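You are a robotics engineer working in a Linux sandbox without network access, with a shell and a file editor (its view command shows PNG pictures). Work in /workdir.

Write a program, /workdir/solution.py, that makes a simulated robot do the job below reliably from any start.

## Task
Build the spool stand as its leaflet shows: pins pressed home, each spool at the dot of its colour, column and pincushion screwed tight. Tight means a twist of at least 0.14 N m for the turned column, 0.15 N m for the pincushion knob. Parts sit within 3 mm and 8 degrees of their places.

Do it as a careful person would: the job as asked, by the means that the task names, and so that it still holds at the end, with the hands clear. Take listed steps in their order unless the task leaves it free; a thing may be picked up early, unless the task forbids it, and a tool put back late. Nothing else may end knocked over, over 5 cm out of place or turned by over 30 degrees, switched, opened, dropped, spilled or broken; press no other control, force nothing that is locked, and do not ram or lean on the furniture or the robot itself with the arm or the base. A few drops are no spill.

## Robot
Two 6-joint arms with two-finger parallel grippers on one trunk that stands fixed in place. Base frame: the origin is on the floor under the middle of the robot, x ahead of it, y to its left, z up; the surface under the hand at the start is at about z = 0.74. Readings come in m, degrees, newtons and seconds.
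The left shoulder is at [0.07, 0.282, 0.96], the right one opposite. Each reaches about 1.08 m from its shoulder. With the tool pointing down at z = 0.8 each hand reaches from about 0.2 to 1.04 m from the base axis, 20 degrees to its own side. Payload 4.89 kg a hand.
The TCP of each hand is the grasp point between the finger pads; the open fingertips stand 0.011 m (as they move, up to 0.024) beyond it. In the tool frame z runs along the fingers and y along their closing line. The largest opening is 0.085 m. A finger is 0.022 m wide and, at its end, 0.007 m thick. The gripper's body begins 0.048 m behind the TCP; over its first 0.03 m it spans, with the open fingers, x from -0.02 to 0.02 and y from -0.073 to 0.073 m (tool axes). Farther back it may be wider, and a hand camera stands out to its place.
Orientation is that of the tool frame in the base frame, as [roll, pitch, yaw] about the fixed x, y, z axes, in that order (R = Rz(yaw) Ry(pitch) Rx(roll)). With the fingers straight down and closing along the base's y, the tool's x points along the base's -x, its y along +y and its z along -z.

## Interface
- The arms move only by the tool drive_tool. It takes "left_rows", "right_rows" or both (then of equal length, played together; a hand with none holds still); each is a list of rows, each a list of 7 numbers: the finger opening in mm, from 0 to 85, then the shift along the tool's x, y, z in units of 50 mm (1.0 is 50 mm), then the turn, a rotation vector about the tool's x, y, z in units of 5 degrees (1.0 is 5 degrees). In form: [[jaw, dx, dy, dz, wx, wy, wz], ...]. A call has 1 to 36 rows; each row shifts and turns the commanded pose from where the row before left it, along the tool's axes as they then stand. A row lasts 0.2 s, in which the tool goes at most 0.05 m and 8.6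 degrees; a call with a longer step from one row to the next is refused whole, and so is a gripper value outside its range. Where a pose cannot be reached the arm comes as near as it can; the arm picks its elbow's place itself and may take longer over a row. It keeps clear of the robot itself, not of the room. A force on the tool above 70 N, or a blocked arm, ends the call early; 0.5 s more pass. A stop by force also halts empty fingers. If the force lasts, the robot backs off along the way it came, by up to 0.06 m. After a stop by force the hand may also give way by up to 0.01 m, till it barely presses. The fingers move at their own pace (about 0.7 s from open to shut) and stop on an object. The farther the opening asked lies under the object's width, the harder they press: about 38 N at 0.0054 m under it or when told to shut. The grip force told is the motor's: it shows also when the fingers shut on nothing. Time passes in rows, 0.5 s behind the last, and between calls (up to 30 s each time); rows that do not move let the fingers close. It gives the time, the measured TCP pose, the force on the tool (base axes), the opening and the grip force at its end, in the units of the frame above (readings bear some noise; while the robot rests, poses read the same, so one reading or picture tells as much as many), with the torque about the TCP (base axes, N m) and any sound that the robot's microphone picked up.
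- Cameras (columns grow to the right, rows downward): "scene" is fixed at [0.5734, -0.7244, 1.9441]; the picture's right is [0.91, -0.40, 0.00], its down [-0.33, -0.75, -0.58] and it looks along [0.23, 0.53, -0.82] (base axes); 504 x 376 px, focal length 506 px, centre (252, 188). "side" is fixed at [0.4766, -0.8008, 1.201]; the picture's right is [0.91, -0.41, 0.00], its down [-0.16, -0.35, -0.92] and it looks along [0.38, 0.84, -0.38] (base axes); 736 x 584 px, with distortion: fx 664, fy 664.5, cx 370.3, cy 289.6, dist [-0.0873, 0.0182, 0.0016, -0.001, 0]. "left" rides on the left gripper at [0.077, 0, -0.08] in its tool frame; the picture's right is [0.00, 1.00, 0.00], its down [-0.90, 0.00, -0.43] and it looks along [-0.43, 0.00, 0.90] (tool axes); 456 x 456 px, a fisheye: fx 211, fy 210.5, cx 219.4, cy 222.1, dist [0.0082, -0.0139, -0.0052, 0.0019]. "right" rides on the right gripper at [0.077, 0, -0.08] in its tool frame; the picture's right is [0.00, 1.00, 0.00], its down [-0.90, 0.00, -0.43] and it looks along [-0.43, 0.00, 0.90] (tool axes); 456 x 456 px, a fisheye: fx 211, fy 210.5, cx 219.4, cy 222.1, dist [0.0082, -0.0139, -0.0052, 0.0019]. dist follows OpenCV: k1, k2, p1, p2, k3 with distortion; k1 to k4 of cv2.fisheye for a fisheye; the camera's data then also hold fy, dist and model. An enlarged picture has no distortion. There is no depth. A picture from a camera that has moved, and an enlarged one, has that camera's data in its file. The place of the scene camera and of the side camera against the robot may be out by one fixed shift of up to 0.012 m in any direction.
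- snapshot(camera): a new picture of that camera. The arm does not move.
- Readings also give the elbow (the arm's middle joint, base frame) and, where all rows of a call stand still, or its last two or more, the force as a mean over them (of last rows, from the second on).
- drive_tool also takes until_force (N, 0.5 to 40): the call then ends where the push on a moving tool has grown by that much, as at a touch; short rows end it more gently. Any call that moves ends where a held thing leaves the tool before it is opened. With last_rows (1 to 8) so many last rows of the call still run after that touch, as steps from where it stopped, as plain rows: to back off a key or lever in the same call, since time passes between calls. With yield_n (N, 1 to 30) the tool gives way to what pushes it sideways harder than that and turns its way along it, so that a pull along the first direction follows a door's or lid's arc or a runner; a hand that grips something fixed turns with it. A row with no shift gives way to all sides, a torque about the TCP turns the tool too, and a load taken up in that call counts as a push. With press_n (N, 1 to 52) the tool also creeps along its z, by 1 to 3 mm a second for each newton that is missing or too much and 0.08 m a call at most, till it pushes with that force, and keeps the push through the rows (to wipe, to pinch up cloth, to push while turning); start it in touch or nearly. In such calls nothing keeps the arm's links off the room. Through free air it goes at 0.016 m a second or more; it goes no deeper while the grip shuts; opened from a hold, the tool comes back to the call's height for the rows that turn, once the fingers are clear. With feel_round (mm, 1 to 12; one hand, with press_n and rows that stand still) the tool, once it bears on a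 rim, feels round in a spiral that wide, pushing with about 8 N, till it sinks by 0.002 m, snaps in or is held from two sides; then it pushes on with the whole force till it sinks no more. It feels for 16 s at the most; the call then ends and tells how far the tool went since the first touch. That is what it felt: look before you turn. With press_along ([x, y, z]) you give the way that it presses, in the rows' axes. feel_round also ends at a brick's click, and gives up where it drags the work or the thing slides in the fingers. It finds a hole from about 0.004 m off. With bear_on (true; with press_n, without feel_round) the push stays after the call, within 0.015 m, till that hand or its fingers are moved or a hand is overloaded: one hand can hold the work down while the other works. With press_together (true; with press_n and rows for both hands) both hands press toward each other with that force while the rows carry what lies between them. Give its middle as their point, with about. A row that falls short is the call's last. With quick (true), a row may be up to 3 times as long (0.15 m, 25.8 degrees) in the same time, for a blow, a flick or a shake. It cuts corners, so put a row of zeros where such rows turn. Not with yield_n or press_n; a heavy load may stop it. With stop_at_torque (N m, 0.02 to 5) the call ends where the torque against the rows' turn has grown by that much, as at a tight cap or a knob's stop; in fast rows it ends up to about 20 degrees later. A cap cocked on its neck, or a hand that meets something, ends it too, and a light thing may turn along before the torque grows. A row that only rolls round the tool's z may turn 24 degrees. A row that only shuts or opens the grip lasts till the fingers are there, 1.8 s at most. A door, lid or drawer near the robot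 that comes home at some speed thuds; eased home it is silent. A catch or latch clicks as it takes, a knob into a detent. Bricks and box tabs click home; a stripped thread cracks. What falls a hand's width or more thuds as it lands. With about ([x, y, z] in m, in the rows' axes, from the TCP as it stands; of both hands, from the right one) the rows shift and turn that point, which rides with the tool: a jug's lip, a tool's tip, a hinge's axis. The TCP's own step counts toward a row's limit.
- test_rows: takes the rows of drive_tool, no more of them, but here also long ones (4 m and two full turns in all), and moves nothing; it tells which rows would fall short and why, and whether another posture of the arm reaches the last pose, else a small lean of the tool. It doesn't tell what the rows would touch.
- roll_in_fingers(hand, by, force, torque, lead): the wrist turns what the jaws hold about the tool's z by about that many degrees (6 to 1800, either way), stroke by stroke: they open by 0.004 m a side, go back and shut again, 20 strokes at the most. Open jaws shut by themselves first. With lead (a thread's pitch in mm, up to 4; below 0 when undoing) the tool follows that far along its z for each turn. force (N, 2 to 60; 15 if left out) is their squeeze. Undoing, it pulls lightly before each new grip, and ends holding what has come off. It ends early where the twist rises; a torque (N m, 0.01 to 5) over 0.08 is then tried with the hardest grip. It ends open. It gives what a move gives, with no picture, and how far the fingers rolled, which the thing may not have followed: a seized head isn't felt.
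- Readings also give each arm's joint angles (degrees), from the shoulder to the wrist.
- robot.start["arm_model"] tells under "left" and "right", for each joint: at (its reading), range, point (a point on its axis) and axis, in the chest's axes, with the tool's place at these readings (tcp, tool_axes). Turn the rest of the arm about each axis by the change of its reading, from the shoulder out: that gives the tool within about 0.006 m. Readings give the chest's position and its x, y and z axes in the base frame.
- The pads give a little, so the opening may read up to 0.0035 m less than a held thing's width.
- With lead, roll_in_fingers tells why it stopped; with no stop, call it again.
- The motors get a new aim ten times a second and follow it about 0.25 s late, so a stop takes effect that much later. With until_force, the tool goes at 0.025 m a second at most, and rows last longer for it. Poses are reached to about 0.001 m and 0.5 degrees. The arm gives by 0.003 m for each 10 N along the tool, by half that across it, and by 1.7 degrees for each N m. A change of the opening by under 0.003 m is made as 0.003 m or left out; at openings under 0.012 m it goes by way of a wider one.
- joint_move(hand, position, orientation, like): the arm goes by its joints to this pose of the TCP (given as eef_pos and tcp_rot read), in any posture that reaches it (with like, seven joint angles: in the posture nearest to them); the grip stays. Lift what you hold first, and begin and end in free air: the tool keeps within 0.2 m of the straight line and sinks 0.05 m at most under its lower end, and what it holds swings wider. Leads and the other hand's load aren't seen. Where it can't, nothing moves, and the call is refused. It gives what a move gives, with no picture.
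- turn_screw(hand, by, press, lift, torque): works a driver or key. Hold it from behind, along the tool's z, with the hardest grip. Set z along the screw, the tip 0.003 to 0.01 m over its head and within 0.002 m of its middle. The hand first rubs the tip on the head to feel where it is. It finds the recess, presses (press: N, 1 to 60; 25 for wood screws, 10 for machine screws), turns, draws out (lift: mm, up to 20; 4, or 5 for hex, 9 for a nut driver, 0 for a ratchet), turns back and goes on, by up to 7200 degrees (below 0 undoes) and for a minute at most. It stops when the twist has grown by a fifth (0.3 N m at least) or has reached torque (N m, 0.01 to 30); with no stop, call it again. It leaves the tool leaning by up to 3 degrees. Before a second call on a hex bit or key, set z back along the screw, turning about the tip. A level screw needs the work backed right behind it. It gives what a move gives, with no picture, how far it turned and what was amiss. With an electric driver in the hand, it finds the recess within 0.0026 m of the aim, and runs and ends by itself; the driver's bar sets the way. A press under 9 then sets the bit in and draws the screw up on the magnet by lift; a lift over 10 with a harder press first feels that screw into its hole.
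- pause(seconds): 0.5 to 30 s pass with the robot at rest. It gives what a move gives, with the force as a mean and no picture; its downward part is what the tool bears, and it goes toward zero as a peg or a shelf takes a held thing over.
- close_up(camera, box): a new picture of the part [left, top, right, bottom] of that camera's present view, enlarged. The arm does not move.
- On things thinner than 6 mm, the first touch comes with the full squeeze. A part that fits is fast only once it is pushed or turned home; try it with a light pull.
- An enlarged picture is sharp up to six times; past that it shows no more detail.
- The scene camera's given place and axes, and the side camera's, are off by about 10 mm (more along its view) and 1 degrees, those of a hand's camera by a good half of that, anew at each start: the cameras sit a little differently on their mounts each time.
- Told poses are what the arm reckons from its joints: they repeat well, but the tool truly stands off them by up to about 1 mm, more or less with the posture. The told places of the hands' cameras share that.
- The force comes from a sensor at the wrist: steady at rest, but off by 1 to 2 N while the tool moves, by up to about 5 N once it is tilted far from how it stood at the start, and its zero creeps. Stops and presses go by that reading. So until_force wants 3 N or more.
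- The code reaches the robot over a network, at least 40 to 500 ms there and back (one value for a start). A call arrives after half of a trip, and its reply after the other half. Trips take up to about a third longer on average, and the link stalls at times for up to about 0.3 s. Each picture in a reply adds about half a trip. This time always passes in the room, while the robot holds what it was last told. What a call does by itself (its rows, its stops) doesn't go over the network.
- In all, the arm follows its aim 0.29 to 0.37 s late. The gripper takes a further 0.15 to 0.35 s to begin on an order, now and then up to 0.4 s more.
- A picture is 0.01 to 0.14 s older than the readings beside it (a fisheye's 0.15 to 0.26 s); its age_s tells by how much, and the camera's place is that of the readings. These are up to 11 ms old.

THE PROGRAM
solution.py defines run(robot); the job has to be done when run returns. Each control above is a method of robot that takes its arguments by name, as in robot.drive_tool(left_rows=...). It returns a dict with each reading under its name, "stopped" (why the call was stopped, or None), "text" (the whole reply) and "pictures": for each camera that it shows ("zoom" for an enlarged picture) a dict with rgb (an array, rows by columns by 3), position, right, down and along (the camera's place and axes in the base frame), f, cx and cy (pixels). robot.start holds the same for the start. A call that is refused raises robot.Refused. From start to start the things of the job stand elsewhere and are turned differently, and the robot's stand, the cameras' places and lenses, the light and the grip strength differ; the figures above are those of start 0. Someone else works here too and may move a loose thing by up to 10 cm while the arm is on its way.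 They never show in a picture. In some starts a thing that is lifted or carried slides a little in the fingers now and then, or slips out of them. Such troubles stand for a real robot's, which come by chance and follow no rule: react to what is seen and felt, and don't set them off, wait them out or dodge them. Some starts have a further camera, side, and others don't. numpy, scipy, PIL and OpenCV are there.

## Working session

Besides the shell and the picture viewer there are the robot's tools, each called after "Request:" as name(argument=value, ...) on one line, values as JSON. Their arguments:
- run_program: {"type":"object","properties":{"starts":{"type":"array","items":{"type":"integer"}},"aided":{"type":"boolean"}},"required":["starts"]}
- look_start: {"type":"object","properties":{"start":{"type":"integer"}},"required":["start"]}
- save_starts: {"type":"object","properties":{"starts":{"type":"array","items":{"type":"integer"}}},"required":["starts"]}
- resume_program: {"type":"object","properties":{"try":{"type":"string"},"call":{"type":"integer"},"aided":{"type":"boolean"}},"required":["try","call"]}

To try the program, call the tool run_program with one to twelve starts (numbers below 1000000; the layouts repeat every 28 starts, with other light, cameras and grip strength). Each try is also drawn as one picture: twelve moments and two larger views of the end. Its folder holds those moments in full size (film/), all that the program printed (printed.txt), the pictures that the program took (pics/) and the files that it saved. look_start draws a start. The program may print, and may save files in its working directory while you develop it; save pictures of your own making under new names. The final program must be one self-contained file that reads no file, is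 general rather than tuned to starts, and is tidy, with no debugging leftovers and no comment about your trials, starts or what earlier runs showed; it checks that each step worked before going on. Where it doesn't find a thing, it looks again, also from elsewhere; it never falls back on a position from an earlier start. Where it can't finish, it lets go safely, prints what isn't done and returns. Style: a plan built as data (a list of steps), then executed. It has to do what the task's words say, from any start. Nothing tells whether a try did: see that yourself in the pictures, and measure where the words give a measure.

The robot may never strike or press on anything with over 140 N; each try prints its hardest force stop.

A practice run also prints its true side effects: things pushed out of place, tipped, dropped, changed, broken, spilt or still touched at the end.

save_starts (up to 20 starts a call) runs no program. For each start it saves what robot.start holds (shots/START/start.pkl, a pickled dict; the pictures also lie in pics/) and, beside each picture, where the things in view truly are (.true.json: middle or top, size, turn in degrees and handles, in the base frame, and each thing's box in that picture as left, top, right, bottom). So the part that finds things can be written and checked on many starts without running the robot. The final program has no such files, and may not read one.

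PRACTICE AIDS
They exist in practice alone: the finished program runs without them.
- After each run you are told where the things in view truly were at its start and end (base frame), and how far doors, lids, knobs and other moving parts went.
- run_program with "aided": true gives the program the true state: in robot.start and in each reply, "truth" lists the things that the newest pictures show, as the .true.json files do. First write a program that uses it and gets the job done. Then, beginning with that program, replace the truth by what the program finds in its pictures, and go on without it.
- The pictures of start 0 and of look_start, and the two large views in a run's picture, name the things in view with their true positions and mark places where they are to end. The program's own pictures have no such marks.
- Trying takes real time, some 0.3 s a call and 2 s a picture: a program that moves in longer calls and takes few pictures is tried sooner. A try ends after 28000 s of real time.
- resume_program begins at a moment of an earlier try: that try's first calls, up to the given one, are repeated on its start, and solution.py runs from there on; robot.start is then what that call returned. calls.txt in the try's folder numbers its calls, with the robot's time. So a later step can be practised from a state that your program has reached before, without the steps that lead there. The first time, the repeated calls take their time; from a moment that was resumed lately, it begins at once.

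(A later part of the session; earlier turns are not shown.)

```bash
cd /workdir && cat src/p2_vision.py
```

```text
# ---------------------------------------------------------------- pictures

# Each colour against the table's: its hue (degrees), its saturation and the logarithm of its brightness.
COLOURS = {
    "red": (11, 0.56, -1.0), "yellow": (50, 0.38, -0.4), "green": (101, 0.22, -0.85), "blue": (-140, 0.31, -0.68),
    "pink": (-23, 0.1, -0.22), "purple": (-92, 0.11, -0.9), "crimson": (-2, 0.3, -0.95), "brass": (44, 0.41, -1.5),
    "gold": (44, 0.47, -0.85), "cherry": (33, 0.38, -0.8), "maple": (40, 0.18, -0.4), "walnut": (24, 0.24, -1.08),
    "slate": (-146, 0.065, -0.95), "white": (-135, 0.043, 0.17), "steel": (0, 0.0, -0.1)}
DIRECTIONS = 8
BLIND = np.float32(0.3)
RAY_SHARES = np.linspace(0.02, 1, 40) ** 1.6


def camera_pose(picture):
    axes = np.column_stack([picture["right"], picture["down"], picture["along"]])
    return frame(Rotation.from_matrix(axes).as_matrix(), picture["position"])


def stitched(tiles, f=800.0):
    """One picture out of enlarged pictures that were taken from the same place."""
    windows = np.array([(np.array([[0, 0], tile["rgb"].shape[1::-1]]) - [tile["cx"], tile["cy"]]) / tile["f"]
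                        for tile in tiles])
    centre = -windows[:, 0].min(axis=0) * f
    size = tuple(int(value) for value in windows[:, 1].max(axis=0) * f + centre)
    total = 0
    for tile, window in zip(tiles, windows):
        ramps = [np.minimum(np.arange(n), np.arange(n)[::-1]) for n in tile["rgb"].shape[:2]]
        weight = np.outer(*ramps)[..., None].astype(np.float32)
        scale = f / tile["f"]
        warp = np.column_stack([np.eye(2) * scale, window[0] * f + centre + (scale - 1) / 2])
        total = total + cv2.warpAffine(np.dstack([tile["rgb"] * weight, weight]), warp, size)
    rgb = (total[..., :3] / np.maximum(total[..., 3:], 0.01)).round().astype(np.uint8)
    return dict(tiles[0], rgb=rgb, blank=total[..., 3] == 0, f=f, cx=centre[0], cy=centre[1])


def bodies_of(solids, pose):
    return [(solid, pose @ solid.place) for solid in solids]


def bulk_of(things):
    return [body for thing in things for body in bodies_of(thing.shape.bulk, thing.pose)]


def unhidden(eye, points, bodies):
    """Which of the points lie behind none of the bodies."""
    rays = unit(eye - points)
    seen = np.ones(len(points), bool)
    for solid, pose in bodies:
        offsets = carry(pose, solid.middle) - points
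        along = (offsets * rays).sum(axis=1)
        half = np.sqrt(np.maximum(solid.radius ** 2 - (offsets ** 2).sum(axis=1) + along ** 2, 0))
        near = seen & (half > 0) & (along + half > 0)
        if near.any():
            first = np.maximum(along - half, 0)[near, None]
            steps = first + ((along + half)[near, None] - first) * RAY_SHARES
            samples = points[near, None] + rays[near, None] * steps[..., None]
            seen[near] = ~solid.holds(carry(inverse(pose), samples)).any(axis=1)
    return seen


class View:
    """An enlarged picture of a hand camera, with the fingers as they stood in it."""

    def __init__(self, picture, hand):
        self.hand, self.rgb, self.f = hand, picture["rgb"].astype(np.float32), picture["f"]
        self.centre = np.array([picture["cx"], picture["cy"]]) - 0.5
        self.size = np.array(self.rgb.shape[1::-1])
        self.told = raised(hand.pose, -hand.height_error) @ hand.mount
        self.fingers = [(Block(low / MM - 1, high / MM + 1), hand.pose) for low, high in gripper_boxes(hand.gap)[:9]]
        self.filled = cv2.dilate(np.float32(picture.get("blank", np.zeros(self.size[::-1]))), np.ones((9, 9))) == 0
        self.smooth = cv2.GaussianBlur(self.rgb, (0, 0), 1.0)

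    @property
    def pose(self):
        return raised(self.told, self.hand.height_error) @ self.hand.lens_error

    @property
    def eye(self):
        return self.pose[:3, 3]

    def project(self, points, pose=None):
        local = carry(inverse(self.pose if pose is None else pose), points)
        return local[..., :2] / np.maximum(local[..., 2:], MM) * self.f + self.centre

    def on_level(self, pixel, height):
        """Where the ray through a pixel comes to this height."""
        pose = self.pose
        ray = pose[:3, :3] @ np.append((pixel - self.centre) / self.f, 1)
        return pose[:3, 3] + ray * (height - pose[2, 3]) / ray[2]

    def pixel_size(self, point):
        return carry(inverse(self.pose), point)[2] / self.f

    def within(self, points):
        pixels = self.project(points)
        inside = ((pixels > 3) & (pixels < self.size - 4)).all(axis=1)
        inside[inside] = self.filled[tuple(pixels[inside].astype(int).T[::-1])]
        return inside

    def median(self, points):
        """The middling colour at these points."""
        return np.median(self.smooth[tuple(self.project(points[self.within(points)]).astype(int).T[::-1])], axis=0)

    def outline(self, bodies, screens=()):
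        """Points on the bodies' edges that neither they nor the screens hide, with their normals in the picture."""
        edges = [(pose, *solid.edges(carry(inverse(pose), self.eye))) for solid, pose in bodies]
        points = np.concatenate([carry(pose, points) for pose, points, _ in edges])
        tangents = np.concatenate([tangents @ pose[:3, :3].T for pose, _, tangents in edges])
        seen = unhidden(self.eye, points, [*bodies, *screens])
        points, tangents = points[seen], tangents[seen]
        along = unit(self.project(points + 0.1 * MM * tangents) - self.project(points))
        return points, along[:, ::-1] * [-1, 1]

    def painted(self, shape, pose):
        """For each colour of the shape, the points of it that face the camera."""
        patches = {}
        for colour, (points, normals) in shape.paint.items():
            points = carry(pose, points)
            points = points[((normals @ pose[:3, :3].T) * unit(self.eye - points)).sum(axis=1) > 0.17]
            points = points[::len(points) // 60 + 1]
            points = points[unhidden(self.eye, points, bodies_of(shape.solids, pose))]
            if len(points) > 3:
                patches[colour] = points
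        return patches

    def nearest_edges(self, pixels, normals, reach):
        """How far along each normal the nearest clear edge lies, and its contrast to a pixel."""
        steps = np.arange(-reach, reach + 0.01, 0.25)
        profiles = 0
        for aside in (-2, 0, 2):
            places = (pixels + aside * normals[:, ::-1] * [1, -1])[:, None] + normals[:, None] * steps[:, None]
            profiles = profiles + cv2.remap(self.smooth, places.astype(np.float32), None, cv2.INTER_CUBIC) / 3
        slopes = cv2.GaussianBlur(np.linalg.norm(np.gradient(profiles, 0.25, axis=1), axis=2), (7, 1), 1.5)
        peaks = np.zeros_like(slopes)
        peaks[:, 1:-1] = slopes[:, 1:-1] * ((slopes[:, 1:-1] >= slopes[:, 2:]) & (slopes[:, 1:-1] > slopes[:, :-2]))
        best = np.argmax(np.sqrt(peaks) * np.exp(-0.5 * (steps / (0.6 * reach)) ** 2), axis=1)
        return steps[best], peaks[np.arange(len(best)), best]

    def covered(self, things):
        """A mask of the pixels that tell nothing new: off the picture, on a finger or on one of the things."""
        mask = (~self.filled).astype(np.uint8)
        for solid, pose in self.fingers + bulk_of(things):
            points = carry(pose, solid.corners(solid.radius / 3))
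            if carry(inverse(self.pose), points)[:, 2].min() > 10 * MM:
                cv2.fillConvexPoly(mask, cv2.convexHull(self.project(points).round().astype(np.int32)), 1)
        return cv2.dilate(mask, np.ones((7, 7)), borderType=cv2.BORDER_CONSTANT, borderValue=1)


def edge_maps(rgb):
    """For each direction, how clear and sharp an edge lies across it at each pixel."""
    light = cv2.GaussianBlur(np.log(rgb + 25), (0, 0), 0.9)
    dx, dy = cv2.Sobel(light, -1, 1, 0) / 8, cv2.Sobel(light, -1, 0, 1) / 8
    xx, xy, yy = (dx * dx).mean(axis=2), (dx * dy).mean(axis=2), (dy * dy).mean(axis=2)
    energy = xx + yy + 1e-9
    steep = np.sqrt(energy)
    crest = np.maximum(steep - 0.8 * cv2.GaussianBlur(steep, (0, 0), 2.5), 0) ** 2
    clear = crest / (crest + 0.004 ** 2)
    return [clear * np.square(np.square((c * c * xx + 2 * c * s * xy + s * s * yy) / energy))
            for c, s in ((math.cos(a), math.sin(a)) for a in np.arange(DIRECTIONS) * math.pi / DIRECTIONS)]


def directions_of(normals):
    """The edge map that each normal belongs to, and weights by which the rarer directions count for more."""
    directions = np.round(np.arctan2(normals[:, 1], normals[:, 0]) / math.pi * DIRECTIONS).astype(int) % DIRECTIONS
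    weights = np.bincount(directions)[directions] ** -0.5
    return directions, weights / weights.sum()


def likeness(relative, colour):
    """How near each pixel, taken against the table's colour, is to the colour of that name."""
    hue, saturation, light = COLOURS[colour]
    total = relative.sum(axis=-1) + 1e-3
    phases = np.array([0, 120, 240], np.float32) * DEG - hue * DEG
    apart = (((relative @ np.cos(phases) / total - saturation) / (0.02 + 0.3 * saturation)) ** 2
             + (relative @ np.sin(phases) / total / (0.022 + 0.07 * saturation)) ** 2)
    return np.exp(-0.5 * (apart + ((np.log(total / 3) - light) / (0.25 + 0.3 * abs(light))) ** 2))


def match(view, covered, shape, poses, reach, grain):
    """Slides a shape over a view, in poses that share their middle; returns the best (score, pose)."""
    middle = carry(poses[0], shape.middle)
    size = view.pixel_size(middle)
    if size * view.f < 60 * MM or (np.abs(view.project(middle) - view.size / 2) > view.size / 2 + reach / size).any():
        return 0.0, poses[0]
    scale = max(1.0, grain / size)
    slack = math.ceil(reach / size / scale)
    half = slack + math.ceil(1.7 * shape.extent / size / scale)
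    full = round((2 * half + 1) * scale)
    corner = (view.project(middle) - full / 2).round()
    rgb, blind = (cv2.resize(cv2.warpAffine(image, np.column_stack([np.eye(2), -corner]), (full, full),
                                            borderMode=cv2.BORDER_REPLICATE),
                             (2 * half + 1,) * 2, interpolation=cv2.INTER_AREA) for image in (view.rgb, covered))
    tints = {colour: np.where(blind, BLIND, likeness(rgb / view.hand.table_colour, colour)) for colour in shape.paint}
    chief = next(iter(view.painted(shape, poses[0]) or shape.paint))
    if reach > 35 * MM and cv2.blur(tints[chief], (3, 3)).max() < 0.5:
        return 0.0, poses[0]
    edges = [np.where(blind, BLIND / 3, layer) for layer in edge_maps(rgb)]

    def cells(points):
        pixels = (view.project(points) - corner + 0.5) * (2 * half + 1) / full
        return np.clip(pixels.astype(int), slack, 2 * half - slack)

    def slid(layers, places, weights):
        return sum(float(weight) * layer[y - slack:y + slack + 1, x - slack:x + slack + 1]
                   for layer, (x, y), weight in zip(layers, places, weights))

    best = 0.0, poses[0]
    for pose in poses:
        points, normals = view.outline(bodies_of(shape.solids, pose))
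        if len(points) == 0:
            continue
        spaced = np.unique(cells(points) // 2, axis=0, return_index=True)[1]
        directions, weights = directions_of(normals[spaced])
        scores = slid([edges[k] for k in directions], cells(points[spaced]), weights)
        patches = [slid(itertools.repeat(tints[colour]), cells(spots), itertools.repeat(1 / len(spots)))
                   for colour, spots in view.painted(shape, pose).items()]
        if patches:
            scores = scores ** 0.6 * (patches[0] * np.mean(patches, axis=0)) ** 0.2
        if scores.max() > best[0]:
            offset = (np.array(np.unravel_index(scores.argmax(), scores.shape))[::-1] - slack) * scale
            best = float(scores.max()), shift(*(view.on_level(view.project(middle) + offset, middle[2]) - middle)) @ pose
    return best


def likeliest(view, bodies, others, turns, shifts, odds):
    """The small motion that lays the bodies' outline best on the edges of a view.

    It is one of the turns and then one of the shifts; odds holds the logarithm of each pair's chance.
    """
    scale = max(1.0, 0.55 * MM / view.pixel_size(carry(bodies[0][1], bodies[0][0].middle)))
    layers = np.array(edge_maps(cv2.resize(view.rgb, None, fx=1 / scale, fy=1 / scale, interpolation=cv2.INTER_AREA)))
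    scores = np.array(odds)
    for row, turned in zip(scores, turns):
        points, normals = view.outline([(solid, turned @ pose) for solid, pose in bodies], others + view.fingers)
        points, normals = points[view.within(points)], normals[view.within(points)]
        if len(points) >= 12:
            spaced = np.unique(view.project(points) // (3 * scale), axis=0, return_index=True)[1]
            cells = ((view.project(points[spaced] + shifts[:, None]) + 0.5) / scale).astype(int)
            cells = cells.clip(0, np.array(layers.shape[:0:-1]) - 1)
            directions, weights = directions_of(normals[spaced])
            row += 40 * layers[directions, cells[..., 1], cells[..., 0]] @ weights
    best_turn, best_shift = np.unravel_index(scores.argmax(), scores.shape)
    return shift(*shifts[best_shift]) @ turns[best_turn]


def log_chances(angles, offsets, angle_spread, offset_spreads):
    """For each pair of an angle and an offset, the logarithm of its chance by the normal law."""
    return -0.5 * np.add.outer((angles / angle_spread) ** 2, ((offsets / offset_spreads) ** 2).sum(axis=1))


def refine(view, bodies, others, pivot, spread, reach=6.0):
    """Fits bodies that move as one to the edges of a view.

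    spread tells how far they may shift along and turn about the pivot's axes. Returns the motion
    and the share of their outline that then lies on an edge.
    """
    def motion(change):
        return pivot @ shift(*(change * spread)[:3]) @ turn(*(change * spread)[3:]) @ inverse(pivot)

    change, share = np.zeros(6), 0.0
    noise = max(0.5, 0.12 * MM / view.pixel_size(bodies[0][1][:3, 3]))
    for span in np.geomspace(reach, 2.0 + noise, 6).tolist() + [2.0 + noise] * 2:
        moved = motion(change)
        points, normals = view.outline([(solid, moved @ pose) for solid, pose in bodies])
        seen = view.within(points) & unhidden(view.eye, points, others + view.fingers)
        if seen.sum() < max(12, 0.04 * len(seen)):
            return np.eye(4), 0.0
        points, normals, pixels = points[seen], normals[seen], view.project(points[seen])
        offsets, contrast = view.nearest_edges(pixels, normals, span)
        slopes = np.column_stack([
            ((view.project(carry(motion(change + nudge) @ inverse(moved), points)) - pixels) * normals).sum(axis=1)
            for nudge in 0.01 * np.eye(6)]) / 0.01
        step, trust = np.zeros(6), directions_of(normals)[1] * contrast / (contrast + 4) * 40 / noise ** 2
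        for _ in range(5):
            weighted = slopes.T * trust / (1 + ((offsets - slopes @ step) / (span / 3)) ** 2)
            step = np.linalg.solve(weighted @ slopes + np.eye(6), weighted @ offsets - change)
        change = change + step
        share = float(np.mean((np.abs(offsets) < 2 * noise) & (contrast > 1.2)))
    return motion(change), share


# The scores at which a finding counts, and the share of an outline that has to lie on edges.
SURE, LIKELY, FITS = 0.48, 0.38, 0.45


def best_of(findings):
    return max(findings, key=lambda finding: finding[0], default=(0.0, None))


def tip_shows(view, shape, pose):
    """How plainly the thin end of a shape shows where this pose puts it."""
    tip = carry(pose, shape.tip)
    tip = tip[view.within(tip) & unhidden(view.eye, tip, view.fingers + bodies_of(shape.trunk, pose))]
    return likeness(view.median(tip) / view.hand.table_colour, next(iter(shape.paint))) if len(tip) > 2 else BLIND


def settle(view, covered, thing, pose, reach, others):
    """The exact place of a thing on a level top, near a rough one and whichever way round: (score, pose)."""
    shape, found = thing.shape, []
    for reading in shape.readings(pose):
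        _, pose = match(view, covered, shape, [reading], reach, shape.grain)
        if variants := shape.variants(pose):
            _, pose = match(view, covered, shape, variants, 1.5 * shape.grain + 6 * MM * shape.domed, 1.2 * MM)
        middle = carry(pose, shape.middle)
        pose = refine(view, bodies_of(shape.solids, pose), bulk_of(others), shift(*middle), shape.freedom(pose),
                      max(5.0, 2.5 * shape.grain / view.pixel_size(middle)))[0] @ pose
        score, _ = match(view, covered, shape, [pose], 0.0, shape.grain / 1.5)
        found.append((score + 0.5 * tip_shows(view, shape, pose), score, pose))
    return best_of(found)[1:]


def search(views, thing, others, spots, reach):
    """Looks for a thing in each way of resting round each of the spots; yields the likelier (score, pose).

    A place that a second view bears out scores higher.
    """
    shape, masks, rough = thing.shape, {view: view.covered(others) for view in views}, []
    for view, rest, spot in itertools.product(views, thing.rests, spots):
        score, pose = match(view, masks[view], shape, [shift(*spot) @ pose for pose in rest], reach, 1.3 * shape.grain)
        if score > BLIND + 0.01:
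            rough.append((score, pose, view))
    for _, pose, view in sorted(rough, key=lambda entry: -entry[0])[:5 * len(thing.rests) + 1]:
        score, pose = settle(view, masks[view], thing, pose, 10 * MM + shape.grain, others)
        backing = [match(second, masks[second], shape, [pose], 20 * MM, shape.grain)[0]
                   for second in views if second is not view]
        yield (score + max([0.7 * score] + backing)) / 1.7, pose


def base_in(view, base):
    """The base's pose as a camera that is not yet calibrated sees it, or None."""
    covered, pose = view.covered([]), base.pose
    for reach in (35 * MM, 8 * MM):
        sight = unit(carry(pose, BASE.middle) - view.eye)
        _, pose = best_of(match(view, covered, BASE, [shift(*depth * MM * sight) @ pose], reach, 2 * MM)
                          for depth in range(-36, 37, 6))
    score, pose = settle(view, covered, base, pose, 3 * MM, [])
    motion, share = refine(view, bodies_of(BASE.solids, pose), [], pose, np.array([6 * MM] * 3 + [2 * DEG] * 3))
    return motion @ pose if score > LIKELY and share > 0.7 else None
```

```bash
cd /workdir && cat src/p4_bench.py
```

```text
# ---------------------------------------------------------------- knowing where things are

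THINGS = {
    "leaflet": LEAFLET, "base": BASE, "rack": RACK, "column": COLUMN, "deck": DECK,
    **{f"pin {number}": PIN for number in range(1, 6)},
    **{f"{colour} spool": shape for colour, shape in SPOOLS.items()},
    "knob": KNOB, "bobbin 1": BOBBIN, "bobbin 2": BOBBIN, "thimble": THIMBLE}
LANDMARKS = ("leaflet", "base", "rack", "column")
# The flat tops on which a part that has slipped may come to lie.
LEDGES = {BASE: 24 * MM, DECK: 7.8 * MM, RACK: 26 * MM}

# Where the left camera stands for a survey, and the tool's tilt; the right one stands opposite.
VIEWPOINTS = [((0.38, 0.26, 1.22), -25 * DEG), ((0.64, 0.26, 1.16), 0.0), ((0.78, 0.20, 1.16), -6 * DEG)]
PARKING = np.array([0.42, 0.40, 1.10])


def grid(xs, ys, zs):
    return np.array(list(itertools.product(xs, ys, zs)))


class Bench:
    """The hands and the things, and the looking that keeps their places true."""

    def __init__(self, robot):
        self.hands = [Hand(robot, "left", 1), Hand(robot, "right", -1)]
        self.things = {name: Thing(name, shape) for name, shape in THINGS.items()}
        for pin, slot in zip((thing for thing in self.things.values() if thing.shape is PIN), RACK_SLOTS):
            pin.host, pin.seat = self.things["rack"], slot
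        self.things["column"].upset = True
        self.detours = itertools.cycle(25 * MM * circle(7)[[3, 0, 4, 1, 5, 2, 6]])
        self.sides = [-0.44, 0.44]

    def others(self, *things):
        return [other for other in self.things.values() if other.pose is not None and other not in things]

    def with_riders(self, thing):
        return [thing] + [other for other in self.things.values() if other.rides_on(thing)]

    def seat_of(self, step):
        return step.seat if step.host is None else self.things[step.host].pose @ step.seat

    def cloud(self, *things):
        """Points on everything but these things and the hands' loads, and on the walls that may stand beside them."""
        known = self.others(*things, *(hand.load for hand in self.hands))
        walls = grid(np.arange(0.2, 1.3, 0.05), (min(self.sides) - 0.22, max(self.sides) + 0.22), np.arange(TABLE, 1.5, 0.05))
        return np.concatenate([walls] + [carry(other.pose, other.shape.cloud) for other in known])

    def floor(self):
        """The height above which an empty hand travels, clear of any part that is not where it is thought to be."""
        return TABLE + (COLUMN.height + 10 * MM if self.things["column"].pose is None else 65 * MM)

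    def park(self, hand):
        if not hand.parked:
            hand.travel(shift(*PARKING * [1, hand.side, 1]) @ hand_axes(math.pi, 0), self.cloud(), self.floor())
            hand.parked = True

    def fly(self, hand, goal):
        """Brings a hand to a pose above the things, with the other hand out of its way."""
        self.park(next(other for other in self.hands if other is not hand))
        hand.parked = False
        hand.travel(goal, self.cloud(), self.floor())

    def fit(self, view, thing, spread, reach, guess=np.eye(4), pivot=None):
        """Corrects a thing's pose by a view, beginning with a guessed motion; returns whether it then fits."""
        pose, pivot = guess @ thing.pose, shift(*thing.middle) if pivot is None else pivot
        motion, share = refine(view, bodies_of(thing.shape.solids, pose), bulk_of(self.others(thing)), pivot, spread,
                               max(4.0, reach / view.pixel_size(thing.middle)))
        if share > FITS:
            thing.put(motion @ pose, thing.host)
        return share > FITS

    def follow(self, view, thing):
        """Finds a thing that may have been pushed or turned a little; returns whether it is there."""
        ticks, angles = np.arange(-14, 15) * 0.75 * MM, np.arange(-7, 8) * 1.5 * DEG
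        offsets, pivot = grid(ticks, ticks, [0.0]), shift(*thing.middle)
        guess = likeliest(view, bodies_of(thing.shape.solids, thing.pose), bulk_of(self.others(thing)),
                          [pivot @ turn(z=angle) @ inverse(pivot) for angle in angles], offsets,
                          log_chances(angles, offsets, 5 * DEG, 5 * MM))
        return self.fit(view, thing, thing.shape.freedom(thing.pose) * [0.3, 0.3, 0.5, 0, 0, 0.3], 1.5 * MM, guess)

    def findings(self, views, thing, fallen):
        """Where a thing seems to be, as (score, pose): in the rack, on the table or on something that it fell on."""
        others, rack = self.others(*self.with_riders(thing)), self.things["rack"]
        for view, slot in itertools.product(views, self.free_slots(thing)):
            yield settle(view, view.covered([other for other in others if other is not rack]), thing, rack.pose @ slot,
                         4 * MM, others)
        cell = 0.1 if thing.shape.extent < 0.05 else 0.15
        spots = grid(np.arange(0.45, 1.26, cell), np.arange(-0.65, 0.66, cell), [TABLE])
        yield from search(views, thing, others, spots, 0.55 * cell)
        for ledge in [other for other in others if fallen and other.shape in LEDGES]:
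            top = carry(ledge.pose, UP * LEDGES[ledge.shape])
            hiding = [other for other in others if other is not ledge and (
                other.pose[2, 3] + other.shape.height > top[2] or not ledge.rides_on(other))]
            for score, pose in search(views, thing, hiding, [top], ledge.shape.radius):
                under = np.append(carry(pose, thing.shape.middle)[:2], top[2] - 2 * MM)
                if ledge.shape.solids[0].holds(carry(inverse(ledge.pose), under)):
                    yield score, pose

    def recognise(self, views, thing, anew):
        """A loose thing in wide views, as (score, pose): near its last place, or else wherever it is."""
        others = self.others(*self.with_riders(thing))
        if thing.pose is not None and not anew:
            if any(part.fast for part in self.with_riders(thing)) and any(self.follow(view, thing) for view in views):
                return 1.0, thing.pose
            score, pose = best_of(settle(view, view.covered(others), thing, thing.pose, 15 * MM, others) for view in views)
            if score > LIKELY:
                return 1.0, pose
        if anew or thing.shape in (LEAFLET, BASE, RACK):
            return best_of(self.findings(views, thing, fallen=False))
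        return self.track_down(views, thing)

    def track_down(self, views, thing):
        """Looks from close by at the likeliest places of a part that has gone."""
        spots, tried = [] if thing.pose is None else [(SURE, thing.middle)], []
        thing.lose()
        spots += [(score, carry(pose, thing.shape.middle)) for score, pose in self.findings(views, thing, fallen=True)]
        for score, spot in sorted(spots, key=lambda entry: 0.4 * math.dist(entry[1][:2], thing.lost_at[:2]) - entry[0]):
            if score > BLIND and len(tried) < 3 and all(math.dist(spot, other) > 25 * MM for other in tried):
                tried.append(spot)
                score, pose = best_of(self.findings(self.close_views(spot, thing.shape.extent), thing, fallen=True))
                if score > LIKELY:
                    return 1.0, pose
        return 0.0, None

    def vantages(self, hand, target):
        """The poses, clear of everything, from which a hand's camera faces a point, each with its wrist's roll."""
        cloud = self.cloud()
        for lean, side, azimuth in itertools.product((0, 20, 40), (-25, 0, 25), range(0, 360, 20)):
            axes = turn(x=side * DEG, y=-lean * DEG) @ hand_axes(azimuth * DEG, 0)
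            sight = (axes @ hand.mount)[:3, 2]
            tool = hand.camera_at(target - 0.27 * sight, axes)
            joints = joints_for(hand.side, tool, spare=15 * MM)
            if joints is not None and sight[2] < -0.7 and clearance(
                    tool, gripper_boxes(WIDEST), cloud, TABLE + 50 * MM, arm_at(hand.side, joints)[1]) > 40 * MM:
                yield joints[5], tool

    def close_views(self, spot, extent):
        """A view of a spot from where the least of it is hidden, or none if no hand gets there."""
        points, bodies, options = spot + extent * np.vstack([circle(8), circle(8) / 2]), bulk_of(self.others()), []
        for hand in [hand for hand in self.hands if not hand.load]:
            for roll, tool in self.vantages(hand, spot):
                camera = tool @ hand.mount
                options.append((unhidden(camera[:3, 3], points, bodies).mean() - abs(camera[2, 2] + 0.88)
                                - 0.05 * abs(roll), hand, tool))
        if not options:
            return []
        _, hand, tool = best_of(options)
        self.fly(hand, tool)
        return [hand.look(spot, extent + 30 * MM)]

    def free_slots(self, thing):
        """The places in the rack that are open to a thing."""
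        rack = self.things["rack"]
        if thing.shape is not PIN or rack.pose is None:
            return []
        pins = [other for other in self.others(thing) if other.shape is PIN]
        return [slot for slot in RACK_SLOTS if all(distance(rack.pose @ slot, pin.pose) > 20 * MM for pin in pins)]

    def survey(self, names=THINGS, anew=False):
        """Finds the things on the table, from further viewpoints while any is in doubt, and never twice alike."""
        scores = {self.things[name]: 0.0 for name in names if self.things[name].host is None}
        detour = next(self.detours)
        for eye, tilt in VIEWPOINTS:
            views = []
            for hand in self.hands:
                self.fly(hand, hand.camera_at((eye + detour) * [1, hand.side, 1], hand_axes(math.pi, tilt)))
                if not hand.load and hand.opening < WIDEST:
                    hand.set_opening(WIDEST)
                views.append(hand.panorama())
                if hand.table_colour is None:
                    hand.table_colour = views[-1].median(grid(np.arange(0.58, 1, 0.015), np.arange(-0.4, 0.4, 0.025), [TABLE]))
            for thing in [thing for thing, score in scores.items() if score < SURE]:
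                score, pose = self.recognise(views, thing, anew)
                if score > max(LIKELY, scores[thing]):
                    scores[thing] = score
                    swapped = thing.shape is RACK and thing.pose is not None and pose[:, 0] @ thing.pose[:, 0] < 0
                    thing.put(pose @ turn(z=math.pi * swapped))
                    self.sides.append(pose[1, 3])
            if min(scores.values()) >= SURE:
                break

    def calibration_poses(self, hand, count=6):
        """Poses from which a hand's camera faces the base in ways as different as the arm allows."""
        options = list(self.vantages(hand, self.things["base"].middle))
        if len(options) < count:
            raise Trouble(f"the {hand.name} camera cannot get round the base")
        chosen = [min(options, key=lambda option: option[0])]
        while len(chosen) < count:
            chosen.append(max(options, key=lambda option: min(
                np.linalg.norm(rotation_between(option[1], tool)) for _, tool in chosen)))
        return [tool for _, tool in sorted(chosen, key=lambda option: option[0])]

    def calibrate(self, hand):
        """Finds how a hand's camera sits on its mount, from views of the base's dots."""
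        base, sightings = self.things["base"], []
        dots = np.array([solid.place[:3, 3] + UP * solid.z[-1] for solid in BASE.solids[2:]])
        for tool in self.calibration_poses(hand):
            self.fly(hand, tool)
            view = hand.look(base.middle, 0.125)
            seen = base_in(view, base)
            if seen is not None:
                sightings.append((view, seen))
        if len(sightings) < 4:
            raise Trouble(f"the {hand.name} camera did not see the base well")
        spread = np.array([6 * MM, 6 * MM, 12 * MM] + [0.6 * DEG] * 3 + [1 * MM, 30 * MM, 30 * MM, 20 * DEG])

        def unpack(values):
            error = values * spread
            return (shift(*error[:3]) @ turn(*error[3:6]), error[6],
                    shift(*base.pose[:2, 3] + error[7:9], TABLE) @ turn(z=heading(sightings[0][1][:, 0]) + error[9]))

        def misses(values):
            lens, height, pose = unpack(values)
            return np.concatenate([values] + [
                (view.project(carry(pose, dots), raised(view.told, height) @ lens)
                 - view.project(carry(seen, dots))).ravel() for view, seen in sightings])

        lens, height, pose = unpack(least_squares(misses, np.zeros(len(spread)), loss="soft_l1", f_scale=1.5).x)
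        hand.pose, hand.aim = (raised(tool, height - hand.height_error) for tool in (hand.pose, hand.aim))
        hand.lens_error, hand.height_error = lens, height
        base.put(pose)
```

```bash
cd /workdir && sed -n 1,300p src/p5_job.py
```

```text
# ---------------------------------------------------------------- the plan

@dataclass
class Step:
    """A part is to be joined to a host at a seat.

    The two first meet lead_in above the seat, and below entry the part has found its way.
    A screwed part is turned till it takes the twist (N m).
    """
    part: str
    joint: str
    host: str = None
    seat: np.ndarray = None
    lead_in: float = 0.0
    entry: float = 0.0
    twist: float = 0.0


# The deck is set a little against the way in which the knob may draw it along.
PLAN = [
    Step("base", "slide"),
    Step("column", "screw", "base", around(0, 0, 24), 13 * MM, 9.5 * MM, twist=0.22),
    *[Step(f"pin {number}", "press", "base", around(53.9, degrees, 10), 14 * MM, 9 * MM)
      for number, degrees in enumerate(DOT_DEGREES.values(), 1)],
    *[Step(f"{colour} spool", "rest", "base", around(53.9, degrees, 24), 56 * MM, 12 * MM)
      for colour, degrees in DOT_DEGREES.items()],
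    Step("deck", "rest", "base", around(0, 3.5, 140), 35.5 * MM, 12 * MM),
    Step("knob", "screw", "deck", around(0, 0, 25.8), 10 * MM, 8.3 * MM, twist=0.19),
    Step("bobbin 1", "rest", "deck", around(43, 120, 7.8), 15 * MM, 7 * MM),
    Step("bobbin 2", "rest", "deck", around(43, 240, 7.8), 15 * MM, 7 * MM),
    Step("thimble", "rest", "deck", around(43, 0, 7.8), 16 * MM, 7 * MM)]


# ---------------------------------------------------------------- choosing grasps

# Where a standing part is held (mm): its width there, the height, and how much lower the fingers may reach.
GRIPS = {BASE: (7.9, 33, 5.5), COLUMN: (31.6, 112, 13.2), PIN: (5.9, 54, 14), DECK: (30, 19, 6.5),
         KNOB: (47.7, 12, 5.5), BOBBIN: (20.6, 6.5, 4.7), THIMBLE: (18.2, 10, 7),
         **{shape: (31.9, 44, 14) for shape in SPOOLS.values()}}
# Where else than at its middle a lying part may be held.
FURTHER_HOLDS = {PIN: (59,), COLUMN: (45, 91)}
TWO_ENDED = (PIN, BOBBIN, *SPOOLS.values())
# The most that the tool may tilt (degrees) for each kind of joint.
STEEPEST = {"slide": 30, "screw": 0, "press": 45, "rest": 30, "stand": 60}
HOVER = 70 * MM
# From how high a squat or overturned part may be let go when a fingertip meets the table first.
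SHORT_FALL = 8.5 * MM


@dataclass
class Grasp:
    """A way to hold a thing.

    tool is the tool's pose in the thing's frame, and slant its angle (degrees) to the thing's axis;
    pinch is the point between the pads in the tool's frame.
    """
    tool: np.ndarray
    slant: float
    pinch: np.ndarray
    width: float
    opening: float

    def release_for(self, shape):
        return max(self.opening, opening_for(shape))


@dataclass
class Move:
    """A hand takes a thing that rests in a pose, and brings it to a step's seat."""
    hand: Hand
    thing: Thing
    pose: np.ndarray
    grasp: Grasp
    step: Step


def opening_for(shape):
    return max(GRIPS[shape][0] + 14, 24) * MM


def tipped(pose):
    """By how many degrees a thing's axis leans from upright."""
    return round(math.degrees(math.acos(np.clip(pose[2, 2], -1, 1))))


def tilt_for(slant, pose):
    """The tool's tilt in the room (degrees) when it holds a thing at a slant to the thing's axis."""
    return slant - math.copysign(tipped(pose), slant)


def spins_for(slant, pose):
    """Groups of like turns (degrees) about a thing's axis from which the tool can come at it."""
    if abs(pose[2, 2]) > 0.985:
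        return [range(0, 360, 15)]
    return [[(0 if slant > 0 else 180) + roll] for roll in (0, -12, 12, -24, 24)]


def holds(shape, pose):
    """Where a thing in this pose can be held: (width, height on its axis, reach below that, opening)."""
    if tipped(pose) <= 25:
        yield *np.array(GRIPS[shape]) * MM, opening_for(shape)
        return
    body, clear = shape.solids[0], carry(pose, shape.middle)[2] - carry(pose, shape.cloud)[:, 2].min()
    for height in [shape.middle[2], *np.array(FURTHER_HOLDS.get(shape, ())) * MM]:
        width = 2 * np.interp(height + np.linspace(-1, 1, 23) * PAD_HALF_WIDTH, body.z, body.r).max()
        yield width, height, min(clear, height, 16 * MM) - 1.2 * MM, max(width + 11 * MM, 17 * MM)


def grasps(shape, pose):
    """The ways to hold a thing that rests in this pose, each with the spins that the thing itself allows."""
    slants = [slant for slant in range(-180, 181, 15) if abs(tilt_for(slant, pose)) <= 60]
    for (width, height, depth, opening), slant in itertools.product(holds(shape, pose), slants):
        axes = hand_axes(0, slant * DEG)
        for spins in spins_for(slant, pose):
            x, y, z = (pose @ turn(z=spins[0] * DEG) @ axes)[2, :3]
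            across, below = -7.5 * MM * x, depth - (opening / 2 + 7 * MM) * abs(y)
            pinch = np.array([across, 0, fingertip(width) - (PAD_HALF_WIDTH * abs(x) + across * x - below) / z])
            tool = shift(z=height) @ axes @ shift(*-pinch)
            if below > min(3 * MM, 0.9 * depth):
                yield Grasp(tool, slant, pinch, width, opening), [spin for spin in spins if clearance(
                    turn(z=spin * DEG) @ tool, gripper_boxes(opening), shape.cloud, -1.0) > 2.5 * MM]


def end_grasps(shape, pose):
    """The ways to hold a lying thing by its two ends, which need no room at its sides."""
    if abs(pose[2, 2]) < 0.2 and shape.height + 11 * MM < WIDEST:
        for quarter, across in itertools.product((-90, 90), (0, -7.5, 7.5)):
            pinch = np.array([across * MM, 0, fingertip(shape.height) - min(shape.radius, 12 * MM) + 1.0 * MM])
            tool = shift(z=shape.height / 2) @ hand_axes(0, 90 * DEG) @ turn(z=quarter * DEG) @ shift(*-pinch)
            yield Grasp(tool, 90, pinch, shape.height, shape.height + 11 * MM), [0]


def readings_for_grasp(thing):
    """A thing's pose, with its x axis downward if it lies, and then also end for end if its ends are alike."""
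    pose, shape = thing.pose, thing.shape
    if abs(pose[2, 2]) > 0.985:
        return [pose]
    pose = pose @ turn(z=heading(-pose[2]))
    return [pose] + [pose @ shift(z=shape.height) @ turn(x=math.pi)] * (shape in TWO_ENDED)


def awkwardness(hand, tool, boxes, cloud, floor, rise):
    """How ill a pose and the way straight up from it suit a hand; infinite where they don't."""
    lowest = carry(tool, box_corners(boxes))[:, 2].reshape(-1, 8).min(axis=1) - floor
    postures = [joints_for(hand.side, raised(tool, height)) for height in (0, rise / 5, rise / 2, rise)]
    if lowest.min() < 1 * MM or lowest[8:].min() < 8 * MM or any(joints is None for joints in postures):
        return math.inf
    room = 14 * MM
    for joints in postures:
        pose, links = arm_at(hand.side, joints)
        room = min(room, clearance(pose, boxes, cloud, 0.0, links))
        if room < 4 * MM:
            return math.inf
    stretch = max(0.0, 35 * DEG - (postures[-1][2] - postures[-1][1])) / (15 * DEG)
    tilt = math.acos(min(1.0, -tool[2, 2])) + 2 * abs(tool[2, 1]) * (floor < TABLE + 2 * MM)
    return (14 * MM - room) / (2.5 * MM) + abs(postures[0][5]) / (120 * DEG) + stretch + tilt / (20 * DEG)


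def plan_move(bench, thing, steps):
    """The best way to take a thing and bring it to the first of the steps that can be reached, or None."""
    shape, cloud = thing.shape, bench.cloud(*bench.with_riders(thing))

    def costs(hand, pose, grasp, opening, spins, rise, fall=0.0):
        floor = carry(pose, shape.cloud)[:, 2].min()
        above, boxes = cloud[cloud[:, 2] > floor + 1 * MM], gripper_boxes(opening)
        tools = {spin: raised(pose, fall) @ turn(z=spin * DEG) @ grasp.tool for spin in spins}
        found = {spin: awkwardness(hand, tool, boxes, above, floor, rise) for spin, tool in tools.items()}
        return {spin: cost for spin, cost in found.items() if cost < math.inf}

    if isinstance(thing.host, Hand):
        takes = [(thing.host, thing.pose, replace(thing.host.grasp, tool=inverse(thing.seat)), {0: 0.0})]
    else:
        takes = [(hand, pose, grasp, costs(hand, pose, grasp, grasp.opening, spins, HOVER))
                 for pose in readings_for_grasp(thing) for hand in bench.hands
                 for grasp, spins in [*grasps(shape, pose), *end_grasps(shape, pose)]]
    for step in steps:
        target, moves = bench.seat_of(step), []
        keyed = shape.keyed and step.joint != "stand"
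        fall = SHORT_FALL * (step.host is None and (shape is BOBBIN or tipped(thing.pose) > 135))
        for hand, pose, grasp, taking in takes:
            if taking and abs(tilt_for(grasp.slant, target)) <= STEEPEST[step.joint]:
                spins = taking if keyed else itertools.chain(*spins_for(grasp.slant, target))
                setting = costs(hand, target, grasp, grasp.release_for(shape), spins, step.lead_in + HOVER, fall)
                for last, cost in setting.items():
                    first = last if keyed else min(taking, key=taking.get)
                    moves.append((taking[first] + cost + hand.parked, Move(
                        hand, thing, pose, replace(grasp, tool=turn(z=first * DEG) @ grasp.tool),
                        replace(step, seat=step.seat @ turn(z=(last - first) * DEG)))))
        if moves:
            return min(moves, key=lambda entry: entry[0])[1]
    return None


def from_segment(points, start, end):
    """How far points lie from a straight way, as seen from above."""
    offsets, way = points[:, :2] - start[:2], (end - start)[:2]
    return np.linalg.norm(offsets - np.clip(offsets @ way / (way @ way + 1e-9), 0, 1)[:, None] * way, axis=1)


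def beyond_reach(point):
    """How far a point lies outside the part of the table where both hands work at ease."""
    return max(0.0, *(np.linalg.norm((point - shoulder(side))[:2]) - 0.8 for side in (1, -1)))


def resting_places(bench, thing, lane=None):
    """Steps that set a thing down near the robot: in the rack, standing, or else lying with its top end forward."""
    taken = cKDTree(bench.cloud(thing)[:, :2])
    steps = [Step(thing.name, "stand", "rack", slot, 20 * MM, 10 * MM) for slot in bench.free_slots(thing)]
    for rest in thing.shape.rests[:1 + (tipped(thing.pose) > 25)]:
        options = []
        for spot in grid(np.arange(0.61, 0.86, 0.03), np.arange(-0.39, 0.4, 0.03), [TABLE]):
            forward = heading(shoulder(math.copysign(1, spot[1])) - spot)
            pose = shift(*spot) @ turn(z=forward) @ rest[0]
            points = carry(pose, thing.shape.cloud[::7])
            room = min(taken.query(points[:, :2])[0].min(), 70 * MM)
            if lane:
                room = min(room, from_segment(points, *lane).min() - BASE.radius)
            way = np.linalg.norm((spot - thing.middle)[:2])
            if room > 22 * MM and way > 30 * MM and points[:, 0].min() > 0.55:
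                options.append((0.04 * way + 0.4 * beyond_reach(spot) - room, pose))
        chosen = []
        for _, pose in sorted(options, key=lambda option: option[0]):
            if len(chosen) < 10 and all(distance(pose, other) > 50 * MM for other in chosen):
                chosen.append(pose)
        steps += [Step(thing.name, "stand", None, pose) for pose in chosen]
    return steps


def room_for(bench, thing):
    """A move that sets aside the nearest of the parts that crowd a thing, or None."""
    tree = cKDTree(carry(thing.pose, thing.shape.cloud))
    gaps = {other: tree.query(carry(other.pose, other.shape.cloud))[0].min() for other in bench.others(thing)
            if other.host is None and other.shape in GRIPS and other.shape is not BASE}
    moves = (plan_move(bench, other, resting_places(bench, other, (thing.middle, thing.middle)))
             for other in sorted(gaps, key=gaps.get) if gaps[other] < 70 * MM)
    return next(filter(None, moves), None)


def base_place(bench):
    """Where the base is to stand for both hands to work on it, and the things that are in its way there."""
    base = bench.things["base"]
    start = base.pose[:3, 3]
    clouds = {other: carry(other.pose, other.shape.cloud) for other in bench.others(*bench.with_riders(base))}
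    options = [(25 * beyond_reach(start) - 0.6, start, [])]
    for spot in grid(np.arange(0.64, 0.82, 0.01), np.arange(-0.15, 0.16, 0.01), [TABLE]):
        blockers = [other for other, points in clouds.items() if from_segment(points, start, spot).min()
                    < min(BASE.radius + 14 * MM, from_segment(points, start, start).min() - 1 * MM)]
        if all(other.shape in GRIPS and other.host is None for other in blockers):
            options.append((25 * beyond_reach(spot) + 0.6 * len(blockers) + np.linalg.norm(spot - start), spot, blockers))
    return min(options, key=lambda option: option[0])[1:]


# ---------------------------------------------------------------- doing it

ATTEMPTS = 7
# A fit that fails in its sums counts as a failed attempt, too.
SETBACKS = (Trouble, ValueError, IndexError, cv2.error)
FAST_JOINTS = ("press", "screw")
# A twist (N m) that is safely over what the task asks for.
TIGHT = 0.17
# How far a fit may move a part that is in the fingers or on its seat, along and about each axis.
IN_FINGERS = np.array([0.4 * MM, 0.5 * MM, 0.15 * MM, 0.3 * DEG, 0.3 * DEG, 1.5 * DEG])
ON_SEAT = np.array([0.7 * MM, 0.7 * MM, 1 * MM, 0.7 * DEG, 0.7 * DEG, 3 * DEG])


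def level(pose, height):
    return shift(*pose[:2, 3], height) @ turn(z=heading(pose[:, 0]))


class Builder:
    """Carries out the steps of the plan."""

    def __init__(self, robot):
        self.bench, self.calibrated = Bench(robot), set()

    def prepare(self):
        """Leaves the hands empty and clear, the cameras calibrated and the things found."""
        bench = self.bench
        for hand in bench.hands:
            if not hand.load and hand.opening == 0:
                hand.set_opening(hand.gap + 20 * MM)
                hand.go(raised(hand.aim, HOVER), step=15 * MM)
        waiting = [hand for hand in bench.hands if hand not in self.calibrated]
        if waiting:
            bench.survey(LANDMARKS, anew=True)
            self.found("base")
        for hand in waiting:
            bench.calibrate(hand)
            self.calibrated.add(hand)
        bench.survey(anew=bool(waiting))
        self.empty_hands()

    def empty_hands(self):
        for hand in self.bench.hands:
            if hand.load:
                self.relocate(hand.load, resting_places(self.bench, hand.load))

    def found(self, name):
```

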